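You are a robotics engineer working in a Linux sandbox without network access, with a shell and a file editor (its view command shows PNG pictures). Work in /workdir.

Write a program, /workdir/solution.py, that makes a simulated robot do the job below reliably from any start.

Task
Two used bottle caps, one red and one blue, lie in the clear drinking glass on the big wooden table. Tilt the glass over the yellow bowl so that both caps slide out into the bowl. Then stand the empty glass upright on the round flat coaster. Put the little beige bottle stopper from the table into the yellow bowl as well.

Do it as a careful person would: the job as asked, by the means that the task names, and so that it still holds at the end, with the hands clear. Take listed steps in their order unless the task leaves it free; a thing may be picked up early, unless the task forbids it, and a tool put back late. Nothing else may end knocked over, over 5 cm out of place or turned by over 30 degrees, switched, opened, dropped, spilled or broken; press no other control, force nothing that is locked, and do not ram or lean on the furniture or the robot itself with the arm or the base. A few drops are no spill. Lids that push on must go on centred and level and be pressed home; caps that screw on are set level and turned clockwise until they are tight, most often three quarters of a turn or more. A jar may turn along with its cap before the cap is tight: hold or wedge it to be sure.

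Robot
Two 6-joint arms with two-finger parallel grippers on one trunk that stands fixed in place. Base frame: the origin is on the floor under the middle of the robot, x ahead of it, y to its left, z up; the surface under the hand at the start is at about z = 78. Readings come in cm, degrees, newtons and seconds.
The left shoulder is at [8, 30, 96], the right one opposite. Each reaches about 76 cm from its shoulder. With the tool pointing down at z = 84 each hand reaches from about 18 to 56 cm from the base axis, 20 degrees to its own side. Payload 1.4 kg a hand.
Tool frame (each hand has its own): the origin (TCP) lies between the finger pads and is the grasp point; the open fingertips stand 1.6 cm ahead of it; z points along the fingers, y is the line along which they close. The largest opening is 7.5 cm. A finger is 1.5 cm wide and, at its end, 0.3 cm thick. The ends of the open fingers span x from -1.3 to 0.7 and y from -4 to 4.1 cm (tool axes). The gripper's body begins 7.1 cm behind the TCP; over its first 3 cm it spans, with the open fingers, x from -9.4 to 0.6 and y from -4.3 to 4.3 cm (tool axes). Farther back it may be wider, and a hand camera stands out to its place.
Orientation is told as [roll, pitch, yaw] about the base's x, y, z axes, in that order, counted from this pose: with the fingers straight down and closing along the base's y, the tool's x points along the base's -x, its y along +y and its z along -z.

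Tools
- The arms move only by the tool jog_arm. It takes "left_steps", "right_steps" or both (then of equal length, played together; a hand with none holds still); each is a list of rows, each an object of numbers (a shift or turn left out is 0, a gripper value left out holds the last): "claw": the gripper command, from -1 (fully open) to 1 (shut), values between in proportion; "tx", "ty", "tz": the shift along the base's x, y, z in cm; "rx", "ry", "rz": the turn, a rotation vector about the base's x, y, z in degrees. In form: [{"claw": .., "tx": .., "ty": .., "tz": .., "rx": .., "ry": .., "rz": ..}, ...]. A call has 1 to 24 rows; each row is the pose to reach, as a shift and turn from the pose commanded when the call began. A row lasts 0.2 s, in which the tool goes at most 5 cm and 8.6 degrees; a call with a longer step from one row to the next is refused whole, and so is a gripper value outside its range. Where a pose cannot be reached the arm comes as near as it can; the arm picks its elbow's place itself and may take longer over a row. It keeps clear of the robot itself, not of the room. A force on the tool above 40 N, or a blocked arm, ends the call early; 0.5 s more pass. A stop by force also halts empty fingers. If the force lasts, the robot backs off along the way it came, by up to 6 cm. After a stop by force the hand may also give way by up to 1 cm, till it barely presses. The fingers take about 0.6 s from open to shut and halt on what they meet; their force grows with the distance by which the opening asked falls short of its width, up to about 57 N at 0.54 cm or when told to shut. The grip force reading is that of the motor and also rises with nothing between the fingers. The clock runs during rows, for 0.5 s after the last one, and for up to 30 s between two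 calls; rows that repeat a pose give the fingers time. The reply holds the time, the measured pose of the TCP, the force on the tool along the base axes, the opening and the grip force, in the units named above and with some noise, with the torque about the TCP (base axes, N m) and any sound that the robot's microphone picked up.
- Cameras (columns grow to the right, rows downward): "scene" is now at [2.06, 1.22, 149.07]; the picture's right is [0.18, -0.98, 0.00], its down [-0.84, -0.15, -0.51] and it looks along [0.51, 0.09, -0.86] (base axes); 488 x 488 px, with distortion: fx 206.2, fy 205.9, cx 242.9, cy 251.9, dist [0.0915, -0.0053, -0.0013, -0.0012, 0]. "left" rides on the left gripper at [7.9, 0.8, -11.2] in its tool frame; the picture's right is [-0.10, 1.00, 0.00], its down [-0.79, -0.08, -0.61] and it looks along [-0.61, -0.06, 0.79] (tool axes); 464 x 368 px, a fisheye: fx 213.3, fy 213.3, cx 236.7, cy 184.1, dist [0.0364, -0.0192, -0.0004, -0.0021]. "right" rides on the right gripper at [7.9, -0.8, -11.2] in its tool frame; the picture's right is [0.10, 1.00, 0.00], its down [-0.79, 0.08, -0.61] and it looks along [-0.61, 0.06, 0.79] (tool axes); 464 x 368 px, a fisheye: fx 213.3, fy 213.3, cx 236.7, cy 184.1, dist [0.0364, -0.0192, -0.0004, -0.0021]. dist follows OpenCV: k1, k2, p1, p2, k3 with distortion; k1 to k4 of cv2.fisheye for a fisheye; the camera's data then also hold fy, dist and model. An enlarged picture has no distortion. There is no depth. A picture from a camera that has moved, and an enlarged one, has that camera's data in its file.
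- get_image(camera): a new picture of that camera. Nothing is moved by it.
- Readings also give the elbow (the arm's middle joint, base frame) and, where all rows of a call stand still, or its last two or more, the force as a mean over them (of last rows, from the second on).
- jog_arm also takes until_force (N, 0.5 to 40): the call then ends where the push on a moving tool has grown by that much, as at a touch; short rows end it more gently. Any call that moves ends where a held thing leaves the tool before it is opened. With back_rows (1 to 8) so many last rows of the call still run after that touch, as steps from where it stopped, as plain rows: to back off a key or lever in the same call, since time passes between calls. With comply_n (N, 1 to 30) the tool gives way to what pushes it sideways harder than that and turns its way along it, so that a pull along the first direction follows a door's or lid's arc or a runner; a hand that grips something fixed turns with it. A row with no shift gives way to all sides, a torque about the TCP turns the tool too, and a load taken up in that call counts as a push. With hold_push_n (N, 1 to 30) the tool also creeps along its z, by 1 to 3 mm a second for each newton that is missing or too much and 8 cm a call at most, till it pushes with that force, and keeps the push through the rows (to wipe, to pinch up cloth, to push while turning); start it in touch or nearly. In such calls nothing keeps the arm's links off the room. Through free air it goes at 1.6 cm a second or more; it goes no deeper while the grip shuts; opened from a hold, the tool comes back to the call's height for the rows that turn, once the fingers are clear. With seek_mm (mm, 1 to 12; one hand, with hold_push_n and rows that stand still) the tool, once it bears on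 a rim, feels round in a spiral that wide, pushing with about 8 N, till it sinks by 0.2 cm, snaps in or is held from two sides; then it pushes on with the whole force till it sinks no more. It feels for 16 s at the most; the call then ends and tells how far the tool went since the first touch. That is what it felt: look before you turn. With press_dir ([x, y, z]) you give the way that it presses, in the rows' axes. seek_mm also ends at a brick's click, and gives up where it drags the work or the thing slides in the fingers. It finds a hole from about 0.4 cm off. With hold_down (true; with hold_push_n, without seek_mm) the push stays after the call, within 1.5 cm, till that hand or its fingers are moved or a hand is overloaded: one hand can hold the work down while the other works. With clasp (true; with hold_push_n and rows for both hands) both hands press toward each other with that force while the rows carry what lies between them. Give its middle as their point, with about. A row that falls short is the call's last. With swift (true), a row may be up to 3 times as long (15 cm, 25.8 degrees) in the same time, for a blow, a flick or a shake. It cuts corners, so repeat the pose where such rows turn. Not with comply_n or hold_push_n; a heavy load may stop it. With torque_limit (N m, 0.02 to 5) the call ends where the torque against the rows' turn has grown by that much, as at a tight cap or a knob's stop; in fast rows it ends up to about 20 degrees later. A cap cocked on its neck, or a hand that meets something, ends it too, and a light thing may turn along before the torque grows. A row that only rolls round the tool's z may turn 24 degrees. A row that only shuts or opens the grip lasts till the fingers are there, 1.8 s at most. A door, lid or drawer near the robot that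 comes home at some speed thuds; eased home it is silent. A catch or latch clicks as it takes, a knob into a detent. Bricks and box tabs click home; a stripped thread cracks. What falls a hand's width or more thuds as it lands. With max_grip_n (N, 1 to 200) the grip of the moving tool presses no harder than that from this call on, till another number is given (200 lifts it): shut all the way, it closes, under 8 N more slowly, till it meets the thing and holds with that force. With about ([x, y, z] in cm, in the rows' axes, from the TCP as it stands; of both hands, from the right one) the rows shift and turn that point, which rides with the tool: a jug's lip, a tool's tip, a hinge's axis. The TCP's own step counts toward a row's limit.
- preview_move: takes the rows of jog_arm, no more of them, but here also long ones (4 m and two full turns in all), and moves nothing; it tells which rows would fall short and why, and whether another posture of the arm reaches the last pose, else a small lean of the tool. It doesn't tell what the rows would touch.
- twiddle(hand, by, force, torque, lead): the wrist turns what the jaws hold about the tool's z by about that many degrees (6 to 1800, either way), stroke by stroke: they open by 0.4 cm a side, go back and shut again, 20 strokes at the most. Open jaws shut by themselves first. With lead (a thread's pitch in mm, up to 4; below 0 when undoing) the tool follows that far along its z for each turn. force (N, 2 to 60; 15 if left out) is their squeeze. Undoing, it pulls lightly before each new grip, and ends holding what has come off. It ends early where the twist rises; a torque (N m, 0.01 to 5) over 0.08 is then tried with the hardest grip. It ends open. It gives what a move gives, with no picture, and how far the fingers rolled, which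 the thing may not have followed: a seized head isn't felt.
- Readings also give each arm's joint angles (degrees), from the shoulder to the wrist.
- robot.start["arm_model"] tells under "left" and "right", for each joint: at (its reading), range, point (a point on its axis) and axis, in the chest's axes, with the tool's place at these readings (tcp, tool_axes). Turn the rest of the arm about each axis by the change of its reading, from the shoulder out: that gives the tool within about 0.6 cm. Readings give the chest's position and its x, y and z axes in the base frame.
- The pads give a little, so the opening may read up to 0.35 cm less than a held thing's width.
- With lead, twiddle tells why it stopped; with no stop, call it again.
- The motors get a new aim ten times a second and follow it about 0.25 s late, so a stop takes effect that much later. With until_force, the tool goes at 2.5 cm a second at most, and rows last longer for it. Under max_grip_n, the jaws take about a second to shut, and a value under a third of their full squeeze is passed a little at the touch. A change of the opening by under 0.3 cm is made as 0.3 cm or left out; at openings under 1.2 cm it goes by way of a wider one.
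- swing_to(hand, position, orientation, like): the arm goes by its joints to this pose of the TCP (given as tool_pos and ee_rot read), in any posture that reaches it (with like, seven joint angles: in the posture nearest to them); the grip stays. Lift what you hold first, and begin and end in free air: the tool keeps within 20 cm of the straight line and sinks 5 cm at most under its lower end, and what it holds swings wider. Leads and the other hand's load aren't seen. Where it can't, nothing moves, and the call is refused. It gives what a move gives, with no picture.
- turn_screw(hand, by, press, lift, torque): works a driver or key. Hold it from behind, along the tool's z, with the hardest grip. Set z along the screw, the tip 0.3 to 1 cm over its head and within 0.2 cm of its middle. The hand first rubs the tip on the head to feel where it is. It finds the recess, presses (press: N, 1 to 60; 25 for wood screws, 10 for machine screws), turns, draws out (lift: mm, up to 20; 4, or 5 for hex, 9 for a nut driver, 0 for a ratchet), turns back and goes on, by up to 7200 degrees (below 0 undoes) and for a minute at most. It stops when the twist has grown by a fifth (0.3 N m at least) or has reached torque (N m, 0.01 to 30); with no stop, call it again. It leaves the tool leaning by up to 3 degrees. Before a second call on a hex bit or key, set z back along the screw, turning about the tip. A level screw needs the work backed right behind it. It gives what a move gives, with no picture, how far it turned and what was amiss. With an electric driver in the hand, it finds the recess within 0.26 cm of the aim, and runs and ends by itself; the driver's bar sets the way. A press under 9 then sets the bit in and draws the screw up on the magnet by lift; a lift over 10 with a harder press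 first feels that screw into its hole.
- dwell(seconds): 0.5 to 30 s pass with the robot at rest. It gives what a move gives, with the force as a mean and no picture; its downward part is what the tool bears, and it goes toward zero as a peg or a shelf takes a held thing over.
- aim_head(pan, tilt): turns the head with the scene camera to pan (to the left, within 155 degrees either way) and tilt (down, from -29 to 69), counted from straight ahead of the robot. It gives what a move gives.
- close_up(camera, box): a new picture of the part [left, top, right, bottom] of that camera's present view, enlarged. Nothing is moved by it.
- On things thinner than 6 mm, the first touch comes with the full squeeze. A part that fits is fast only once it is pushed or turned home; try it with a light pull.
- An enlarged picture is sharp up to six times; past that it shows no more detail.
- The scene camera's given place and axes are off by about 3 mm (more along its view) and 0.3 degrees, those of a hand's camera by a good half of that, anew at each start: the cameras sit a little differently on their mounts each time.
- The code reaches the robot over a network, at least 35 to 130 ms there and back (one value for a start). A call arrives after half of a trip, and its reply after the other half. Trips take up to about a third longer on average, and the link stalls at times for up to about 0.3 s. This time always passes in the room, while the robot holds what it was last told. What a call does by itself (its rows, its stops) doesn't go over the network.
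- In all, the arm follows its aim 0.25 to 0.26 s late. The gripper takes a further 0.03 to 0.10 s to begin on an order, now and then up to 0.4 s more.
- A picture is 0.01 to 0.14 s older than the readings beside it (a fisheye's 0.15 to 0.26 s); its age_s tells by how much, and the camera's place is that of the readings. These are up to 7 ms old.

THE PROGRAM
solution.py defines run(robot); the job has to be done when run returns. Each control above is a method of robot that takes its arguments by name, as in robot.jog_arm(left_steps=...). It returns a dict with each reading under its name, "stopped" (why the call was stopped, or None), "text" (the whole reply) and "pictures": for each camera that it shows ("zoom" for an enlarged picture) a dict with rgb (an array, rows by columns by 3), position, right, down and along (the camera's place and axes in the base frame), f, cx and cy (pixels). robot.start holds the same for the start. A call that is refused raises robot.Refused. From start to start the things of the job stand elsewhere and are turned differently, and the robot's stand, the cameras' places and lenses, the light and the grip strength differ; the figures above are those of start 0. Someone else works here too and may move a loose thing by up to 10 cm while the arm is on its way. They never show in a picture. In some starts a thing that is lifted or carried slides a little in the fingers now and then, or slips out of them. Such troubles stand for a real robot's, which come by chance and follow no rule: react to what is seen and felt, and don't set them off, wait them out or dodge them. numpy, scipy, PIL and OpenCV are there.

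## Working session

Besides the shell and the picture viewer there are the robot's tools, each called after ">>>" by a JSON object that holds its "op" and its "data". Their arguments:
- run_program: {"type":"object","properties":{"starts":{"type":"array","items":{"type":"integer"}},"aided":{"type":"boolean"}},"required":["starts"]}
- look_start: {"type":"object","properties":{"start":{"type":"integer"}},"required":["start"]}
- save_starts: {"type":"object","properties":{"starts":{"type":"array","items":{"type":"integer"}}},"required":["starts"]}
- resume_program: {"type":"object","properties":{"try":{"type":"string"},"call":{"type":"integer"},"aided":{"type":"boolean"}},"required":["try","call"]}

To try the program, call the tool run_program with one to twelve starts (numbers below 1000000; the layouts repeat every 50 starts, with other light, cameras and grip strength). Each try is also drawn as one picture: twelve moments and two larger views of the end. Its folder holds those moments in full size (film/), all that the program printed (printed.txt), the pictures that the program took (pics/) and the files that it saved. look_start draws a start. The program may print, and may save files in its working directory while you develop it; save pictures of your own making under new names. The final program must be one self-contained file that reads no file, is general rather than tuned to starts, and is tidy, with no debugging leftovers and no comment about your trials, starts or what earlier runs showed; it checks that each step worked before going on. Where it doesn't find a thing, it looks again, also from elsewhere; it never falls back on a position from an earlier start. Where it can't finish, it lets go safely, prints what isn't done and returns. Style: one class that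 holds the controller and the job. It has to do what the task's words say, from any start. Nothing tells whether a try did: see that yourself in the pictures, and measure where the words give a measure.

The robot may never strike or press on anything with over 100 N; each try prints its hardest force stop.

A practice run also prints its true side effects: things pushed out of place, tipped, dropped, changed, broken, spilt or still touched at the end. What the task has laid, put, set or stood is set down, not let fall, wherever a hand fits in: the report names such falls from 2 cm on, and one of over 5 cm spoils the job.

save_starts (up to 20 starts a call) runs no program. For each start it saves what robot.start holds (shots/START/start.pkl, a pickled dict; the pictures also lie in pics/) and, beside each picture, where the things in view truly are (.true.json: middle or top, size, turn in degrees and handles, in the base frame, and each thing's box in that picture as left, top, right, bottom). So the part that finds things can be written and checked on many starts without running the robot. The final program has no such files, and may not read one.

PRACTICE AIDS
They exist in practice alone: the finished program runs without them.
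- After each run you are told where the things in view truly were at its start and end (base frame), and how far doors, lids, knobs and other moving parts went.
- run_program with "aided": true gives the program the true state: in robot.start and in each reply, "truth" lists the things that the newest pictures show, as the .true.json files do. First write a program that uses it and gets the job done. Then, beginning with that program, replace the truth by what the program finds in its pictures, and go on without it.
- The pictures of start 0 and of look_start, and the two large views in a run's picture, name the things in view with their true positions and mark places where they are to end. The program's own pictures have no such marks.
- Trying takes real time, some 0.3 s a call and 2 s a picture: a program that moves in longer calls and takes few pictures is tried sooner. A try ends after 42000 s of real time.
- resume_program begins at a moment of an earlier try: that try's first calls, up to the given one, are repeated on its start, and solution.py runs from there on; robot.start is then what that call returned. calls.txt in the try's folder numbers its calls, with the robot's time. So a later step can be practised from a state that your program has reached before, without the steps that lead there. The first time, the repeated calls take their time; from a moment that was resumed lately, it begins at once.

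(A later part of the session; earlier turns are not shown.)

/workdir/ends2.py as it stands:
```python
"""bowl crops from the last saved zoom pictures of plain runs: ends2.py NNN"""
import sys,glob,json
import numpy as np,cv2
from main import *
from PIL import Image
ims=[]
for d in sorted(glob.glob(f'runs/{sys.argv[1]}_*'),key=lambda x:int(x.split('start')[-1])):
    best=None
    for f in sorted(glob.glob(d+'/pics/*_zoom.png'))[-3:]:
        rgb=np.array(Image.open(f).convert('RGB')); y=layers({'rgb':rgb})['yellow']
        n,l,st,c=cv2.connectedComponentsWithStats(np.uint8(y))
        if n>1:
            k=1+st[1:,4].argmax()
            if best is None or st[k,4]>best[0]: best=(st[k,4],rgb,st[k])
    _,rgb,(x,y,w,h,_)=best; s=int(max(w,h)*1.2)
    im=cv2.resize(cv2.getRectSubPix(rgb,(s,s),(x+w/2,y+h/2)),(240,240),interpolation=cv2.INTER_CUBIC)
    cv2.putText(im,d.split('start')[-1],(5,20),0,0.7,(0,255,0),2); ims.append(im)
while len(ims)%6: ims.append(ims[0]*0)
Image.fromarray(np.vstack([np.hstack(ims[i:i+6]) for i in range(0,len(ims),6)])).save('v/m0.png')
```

>>> {"op": "run_program", "data": {"starts": [6007,6042,6101,6209,6313,6417,6521,6625,6729,6833,6937,7046]}}

```text
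start 6007: the program ran to its end; ended at 186 s after 128 calls; force stops 0; side effects: none; picture: runs/033_start6007/film.png
truly, at the start (base frame, cm): ribbed glass middle [56.0, -5.0, 82.7], turned 90.0 degrees; enamel bowl middle [72.5, 22.2, 81.1], turned 119.0 degrees; cork coaster middle [49.2, -27.2, 78.3], turned 28.0 degrees; cork middle [49.6, -5.4, 79.9], turned -62.0 degrees
truly, at the end (base frame, cm): ribbed glass middle [49.9, -27.2, 83.3], turned 26.0 degrees; enamel bowl middle [72.5, 22.2, 81.1], turned 119.0 degrees; cork coaster middle [49.2, -27.2, 78.3], turned 28.0 degrees; cork middle [72.9, 22.2, 80.9], turned -30.0 degrees
Done: the caps and the cork are in the bowl, and the glass stands on the coaster.

start 6042: the program ran to its end; ended at 195 s after 138 calls; force stops 0; side effects: none; picture: runs/033_start6042/film.png
truly, at the start (base frame, cm): ribbed glass middle [56.0, 0.0, 82.7], turned 90.0 degrees; enamel bowl middle [73.2, 17.1, 81.1], turned 115.0 degrees; cork coaster middle [51.1, -28.3, 78.3], turned 119.0 degrees; cork middle [48.2, 18.1, 79.9], turned -174.0 degrees
truly, at the end (base frame, cm): ribbed glass middle [52.0, -28.3, 83.3], turned 58.0 degrees; enamel bowl middle [73.2, 17.1, 81.1], turned 115.0 degrees; cork coaster middle [51.1, -28.3, 78.3], turned 119.0 degrees; cork middle [71.2, 17.4, 79.5], turned -118.0 degrees
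Done: the caps and the cork are in the bowl, and the glass stands on the coaster.

start 6101: the program ran to its end; ended at 194 s after 134 calls; force stops 0; side effects: none; picture: runs/033_start6101/film.png
truly, at the start (base frame, cm): ribbed glass middle [51.0, 0.0, 82.7], turned 90.0 degrees; enamel bowl middle [59.5, 30.0, 81.1], turned 97.0 degrees; cork coaster middle [56.7, -14.9, 78.3], turned -83.0 degrees; cork middle [44.8, 3.5, 79.9], turned -66.0 degrees
truly, at the end (base frame, cm): ribbed glass middle [57.1, -15.2, 83.3], turned 121.0 degrees; enamel bowl middle [59.5, 30.0, 81.1], turned 97.0 degrees; used crown cap middle [58.3, 28.2, 78.7], turned -162.0 degrees; used crown cap middle [57.5, 31.5, 78.7], turned 22.0 degrees; cork coaster middle [56.7, -14.9, 78.3], turned -83.0 degrees; cork middle [60.9, 31.0, 79.5], turned -61.0 degrees
Done: the caps and the cork are in the bowl, and the glass stands on the coaster.

start 6209: the program ran to its end; ended at 182 s after 125 calls; force stops 0; side effects: none; picture: runs/033_start6209/film.png
truly, at the start (base frame, cm): ribbed glass middle [56.0, -5.0, 82.7], turned 90.0 degrees; enamel bowl middle [50.6, 11.5, 81.1], turned 20.0 degrees; cork coaster middle [68.9, -21.8, 78.3], turned 85.0 degrees; cork middle [46.7, -7.0, 79.9], turned 8.0 degrees
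truly, at the end (base frame, cm): ribbed glass middle [69.4, -21.9, 83.3], turned 38.0 degrees; enamel bowl middle [50.6, 11.5, 81.1], turned 20.0 degrees; used crown cap middle [49.1, 12.5, 78.7], turned -90.0 degrees; used crown cap middle [51.3, 10.1, 78.7], turned 151.0 degrees; cork coaster middle [68.9, -21.8, 78.3], turned 85.0 degrees; cork middle [50.8, 11.3, 80.9], turned 27.0 degrees
Done: the caps and the cork are in the bowl, and the glass stands on the coaster.

start 6313: the program ran to its end; ended at 203 s after 133 calls; force stops 0; side effects: none; picture: runs/033_start6313/film.png
truly, at the start (base frame, cm): ribbed glass middle [51.0, 0.0, 82.7], turned 90.0 degrees; enamel bowl middle [57.5, 31.1, 81.1], turned 45.0 degrees; cork coaster middle [43.8, -32.0, 78.3], turned 76.0 degrees; cork middle [43.8, 0.1, 79.9], turned 119.0 degrees
truly, at the end (base frame, cm): ribbed glass middle [44.5, -32.2, 83.3], turned 18.0 degrees; enamel bowl middle [57.5, 31.1, 81.1], turned 45.0 degrees; used crown cap middle [58.5, 30.7, 78.7], turned 23.0 degrees; used crown cap middle [57.0, 28.4, 78.7], turned -100.0 degrees; cork coaster middle [43.8, -32.0, 78.3], turned 76.0 degrees; cork middle [57.7, 31.3, 80.9], turned 157.0 degrees
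Done: the caps and the cork are in the bowl, and the glass stands on the coaster.

start 6417: the program ran to its end; ended at 183 s after 125 calls; force stops 0; side effects: none; picture: runs/033_start6417/film.png
truly, at the start (base frame, cm): ribbed glass middle [56.0, 5.0, 82.7], turned 90.0 degrees; enamel bowl middle [65.6, 35.6, 81.1], turned 106.0 degrees; cork coaster middle [67.6, -10.1, 78.3], turned 140.0 degrees; cork middle [46.3, 19.8, 79.9], turned 169.0 degrees
truly, at the end (base frame, cm): ribbed glass middle [68.1, -10.1, 83.3], turned 70.0 degrees; enamel bowl middle [65.6, 35.6, 81.1], turned 106.0 degrees; used crown cap middle [64.4, 35.3, 78.7], turned 166.0 degrees; used crown cap middle [66.0, 38.0, 78.7], turned 2.0 degrees; cork coaster middle [67.6, -10.1, 78.3], turned 140.0 degrees; cork middle [67.7, 35.8, 79.5], turned 94.0 degrees
Done: the caps and the cork are in the bowl, and the glass stands on the coaster.

start 6521: the program ran to its end; ended at 140 s after 89 calls; force stops 0; side effects: none; picture: runs/033_start6521/film.png
truly, at the start (base frame, cm): ribbed glass middle [56.0, 0.0, 82.7], turned 90.0 degrees; enamel bowl middle [67.8, 24.5, 81.1], turned 10.0 degrees; cork coaster middle [55.5, -15.7, 78.3], turned 171.0 degrees; cork middle [48.6, 15.2, 79.9], turned -64.0 degrees
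truly, at the end (base frame, cm): ribbed glass middle [55.7, -15.9, 83.3], turned 78.0 degrees; enamel bowl middle [67.8, 24.5, 81.1], turned 10.0 degrees; used crown cap middle [67.6, 22.0, 78.7], turned -112.0 degrees; cork coaster middle [55.5, -15.7, 78.3], turned 171.0 degrees; cork middle [68.4, 24.5, 80.3], turned -50.0 degrees
Done: the caps and the cork are in the bowl, and the glass stands on the coaster.

start 6625: the program ran to its end; ended at 184 s after 124 calls; force stops 0; side effects: none; picture: runs/033_start6625/film.png
truly, at the start (base frame, cm): ribbed glass middle [46.0, -5.0, 82.7], turned 90.0 degrees; enamel bowl middle [46.6, 16.4, 81.1], turned -107.0 degrees; cork coaster middle [56.2, -23.3, 78.3], turned -143.0 degrees; cork middle [37.6, -1.7, 79.9], turned 6.0 degrees
truly, at the end (base frame, cm): ribbed glass middle [56.9, -23.4, 83.3], turned 120.0 degrees; enamel bowl middle [46.6, 16.4, 81.1], turned -107.0 degrees; used crown cap middle [45.8, 16.7, 78.7], turned -94.0 degrees; used crown cap middle [47.9, 14.2, 78.7], turned -78.0 degrees; cork coaster middle [56.2, -23.3, 78.3], turned -143.0 degrees; cork middle [46.6, 16.6, 80.9], turned 33.0 degrees
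Done: the caps and the cork are in the bowl, and the glass stands on the coaster.

start 6729: the program ran to its end; ended at 197 s after 135 calls; force stops 0; side effects: none; picture: runs/033_start6729/film.png
truly, at the start (base frame, cm): ribbed glass middle [51.0, 0.0, 82.7], turned 90.0 degrees; enamel bowl middle [66.5, 29.0, 81.1], turned 66.0 degrees; cork coaster middle [46.0, -33.2, 78.3], turned -152.0 degrees; cork middle [48.0, 18.8, 79.9], turned -172.0 degrees
truly, at the end (base frame, cm): ribbed glass middle [46.8, -33.0, 83.3], turned 48.0 degrees; enamel bowl middle [66.5, 29.0, 81.1], turned 66.0 degrees; cork coaster middle [46.0, -33.2, 78.3], turned -152.0 degrees; cork middle [67.1, 29.0, 80.3], turned -155.0 degrees
Done: the caps and the cork are in the bowl, and the glass stands on the coaster.

start 6833: the program ran to its end; ended at 184 s after 129 calls; force stops 0; side effects: none; picture: runs/033_start6833/film.png
truly, at the start (base frame, cm): ribbed glass middle [51.0, -5.0, 82.7], turned 90.0 degrees; enamel bowl middle [44.3, 17.2, 81.1], turned 5.0 degrees; cork coaster middle [45.8, -26.5, 78.3], turned 119.0 degrees; cork middle [48.4, 5.5, 79.9], turned 106.0 degrees
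truly, at the end (base frame, cm): ribbed glass middle [46.3, -26.7, 83.3], turned 52.0 degrees; enamel bowl middle [44.3, 17.2, 81.1], turned 5.0 degrees; used crown cap middle [46.7, 18.2, 78.7], turned -164.0 degrees; used crown cap middle [44.7, 16.1, 78.7], turned -123.0 degrees; cork coaster middle [45.8, -26.5, 78.3], turned 119.0 degrees; cork middle [44.4, 17.2, 80.9], turned 153.0 degrees
Done: the caps and the cork are in the bowl, and the glass stands on the coaster.

start 6937: the program ran to its end; ended at 142 s after 90 calls; force stops 0; side effects: none; picture: runs/033_start6937/film.png
truly, at the start (base frame, cm): ribbed glass middle [46.0, -5.0, 82.7], turned 90.0 degrees; enamel bowl middle [59.4, 18.2, 81.1], turned 32.0 degrees; cork coaster middle [55.8, -16.7, 78.3], turned -119.0 degrees; cork middle [36.5, 14.7, 79.9], turned 38.0 degrees
truly, at the end (base frame, cm): ribbed glass middle [56.2, -17.2, 83.3], turned 85.0 degrees; enamel bowl middle [59.4, 18.2, 81.1], turned 32.0 degrees; used crown cap middle [60.0, 17.5, 78.7], turned -58.0 degrees; used crown cap middle [59.0, 14.8, 79.2], turned 141.0 degrees; cork coaster middle [55.8, -16.7, 78.3], turned -119.0 degrees; cork middle [59.8, 18.1, 80.9], turned 51.0 degrees
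Done: the caps and the cork are in the bowl, and the glass stands on the coaster.

start 7046: the program ran to its end; ended at 136 s after 90 calls; force stops 0; side effects: none; picture: runs/033_start7046/film.png
truly, at the start (base frame, cm): ribbed glass middle [51.0, 0.0, 82.7], turned 90.0 degrees; enamel bowl middle [47.8, 23.7, 81.1], turned -86.0 degrees; cork coaster middle [50.4, -16.5, 78.3], turned -109.0 degrees; cork middle [43.0, 2.1, 79.9], turned 143.0 degrees
truly, at the end (base frame, cm): ribbed glass middle [51.1, -17.6, 83.3], turned 65.0 degrees; enamel bowl middle [47.8, 23.7, 81.1], turned -86.0 degrees; used crown cap middle [50.4, 22.9, 78.7], turned 99.0 degrees; used crown cap middle [50.4, 24.8, 79.2], turned 88.0 degrees; cork coaster middle [50.4, -16.5, 78.3], turned -109.0 degrees; cork middle [47.8, 23.8, 80.3], turned 171.0 degrees
Done: the caps and the cork are in the bowl, and the glass stands on the coaster.
```

```bash
cd /workdir && md5sum solution.py main.py runs/033_start6007/solution.py && python ends2.py 033 && grep -il "mishap\|not done" runs/033_*/printed.txt; python - <<'EOF'
import glob
from PIL import Image
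ds=sorted(glob.glob('/workdir/runs/033_*'))
print([Image.open(d+'/film.png').size for d in ds][:1])
import os
print(sorted(os.listdir(ds[0]+'/film')))
EOF
```

```text
7aba21685aa15c4f22b9ca7614f15e37  solution.py
7aba21685aa15c4f22b9ca7614f15e37  main.py
7aba21685aa15c4f22b9ca7614f15e37  runs/033_start6007/solution.py
[(1280, 1000)]
['00_0s.png', '01_10s.png', '02_28s.png', '03_41s.png', '04_63s.png', '05_74s.png', '06_96s.png', '07_107s.png', '08_127s.png', '09_145s.png', '10_173s.png', '11_186s.png']
```

View /workdir/v/m0.png

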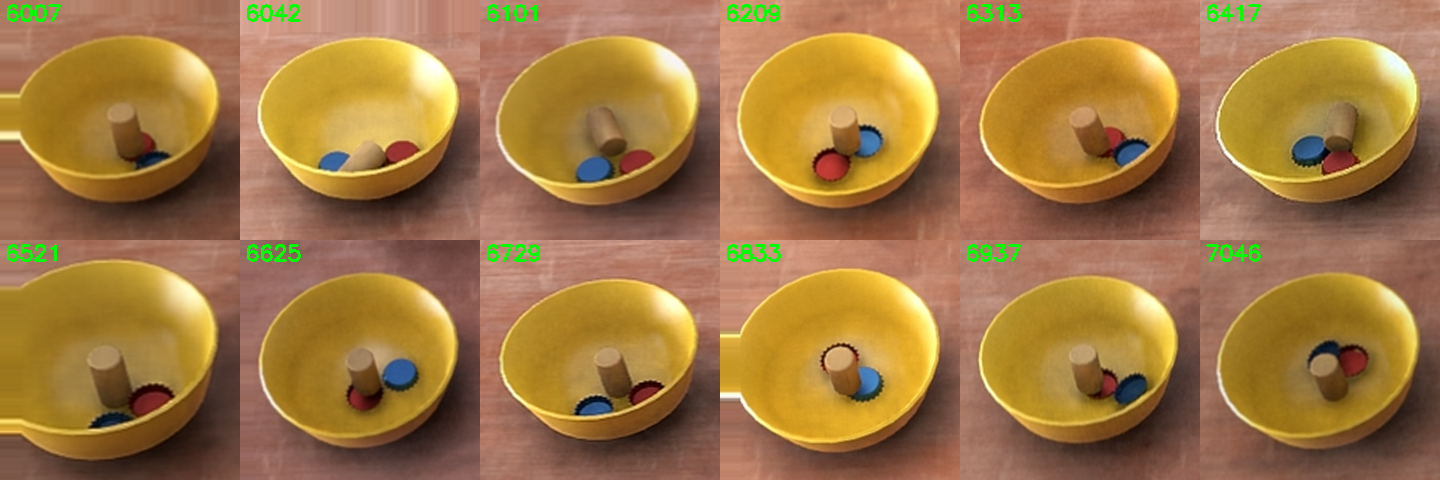

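View /workdir/runs/033_start7046/film.png

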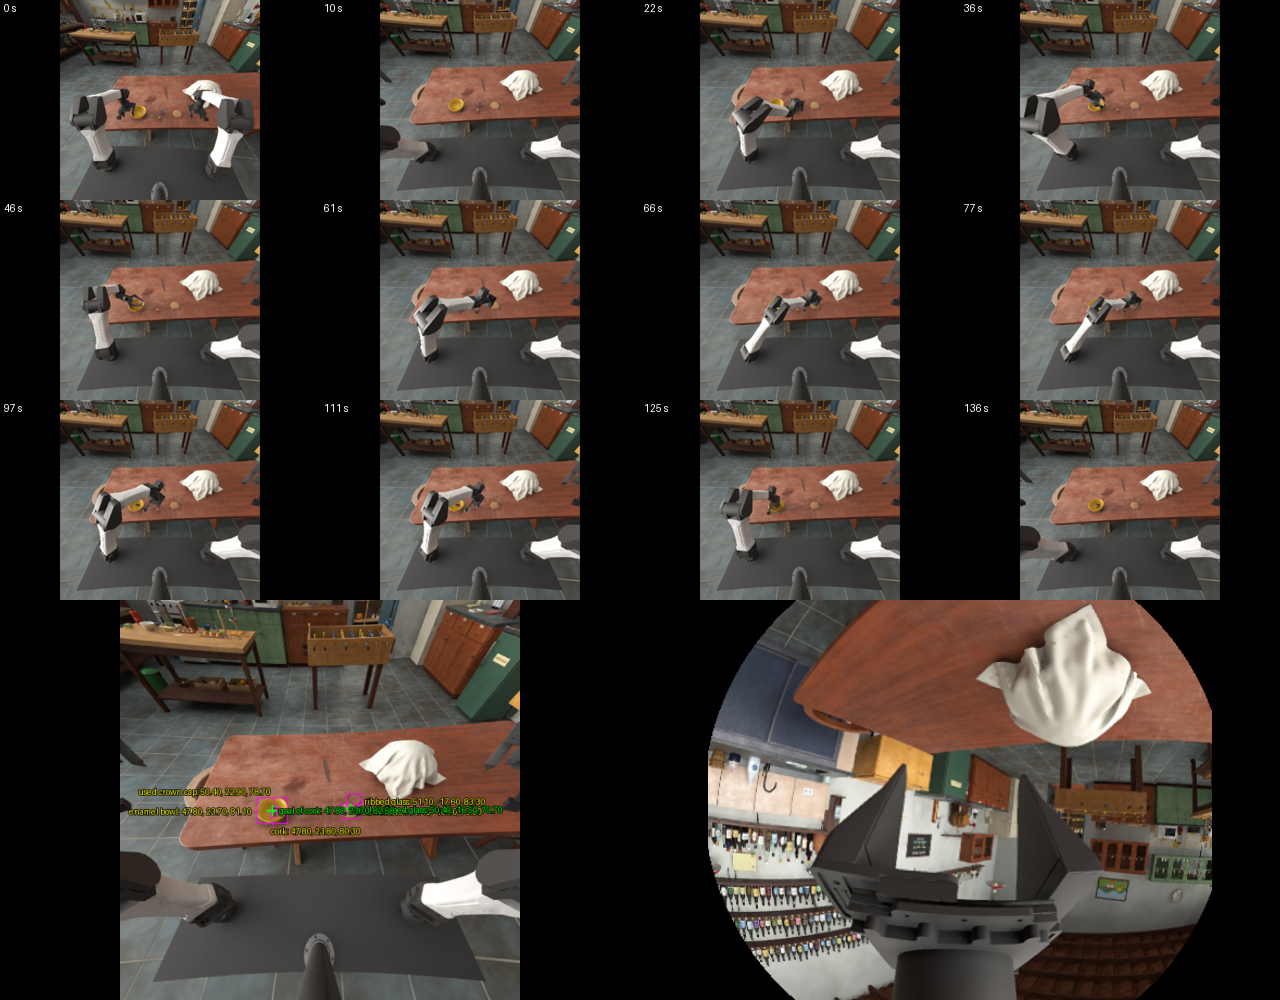

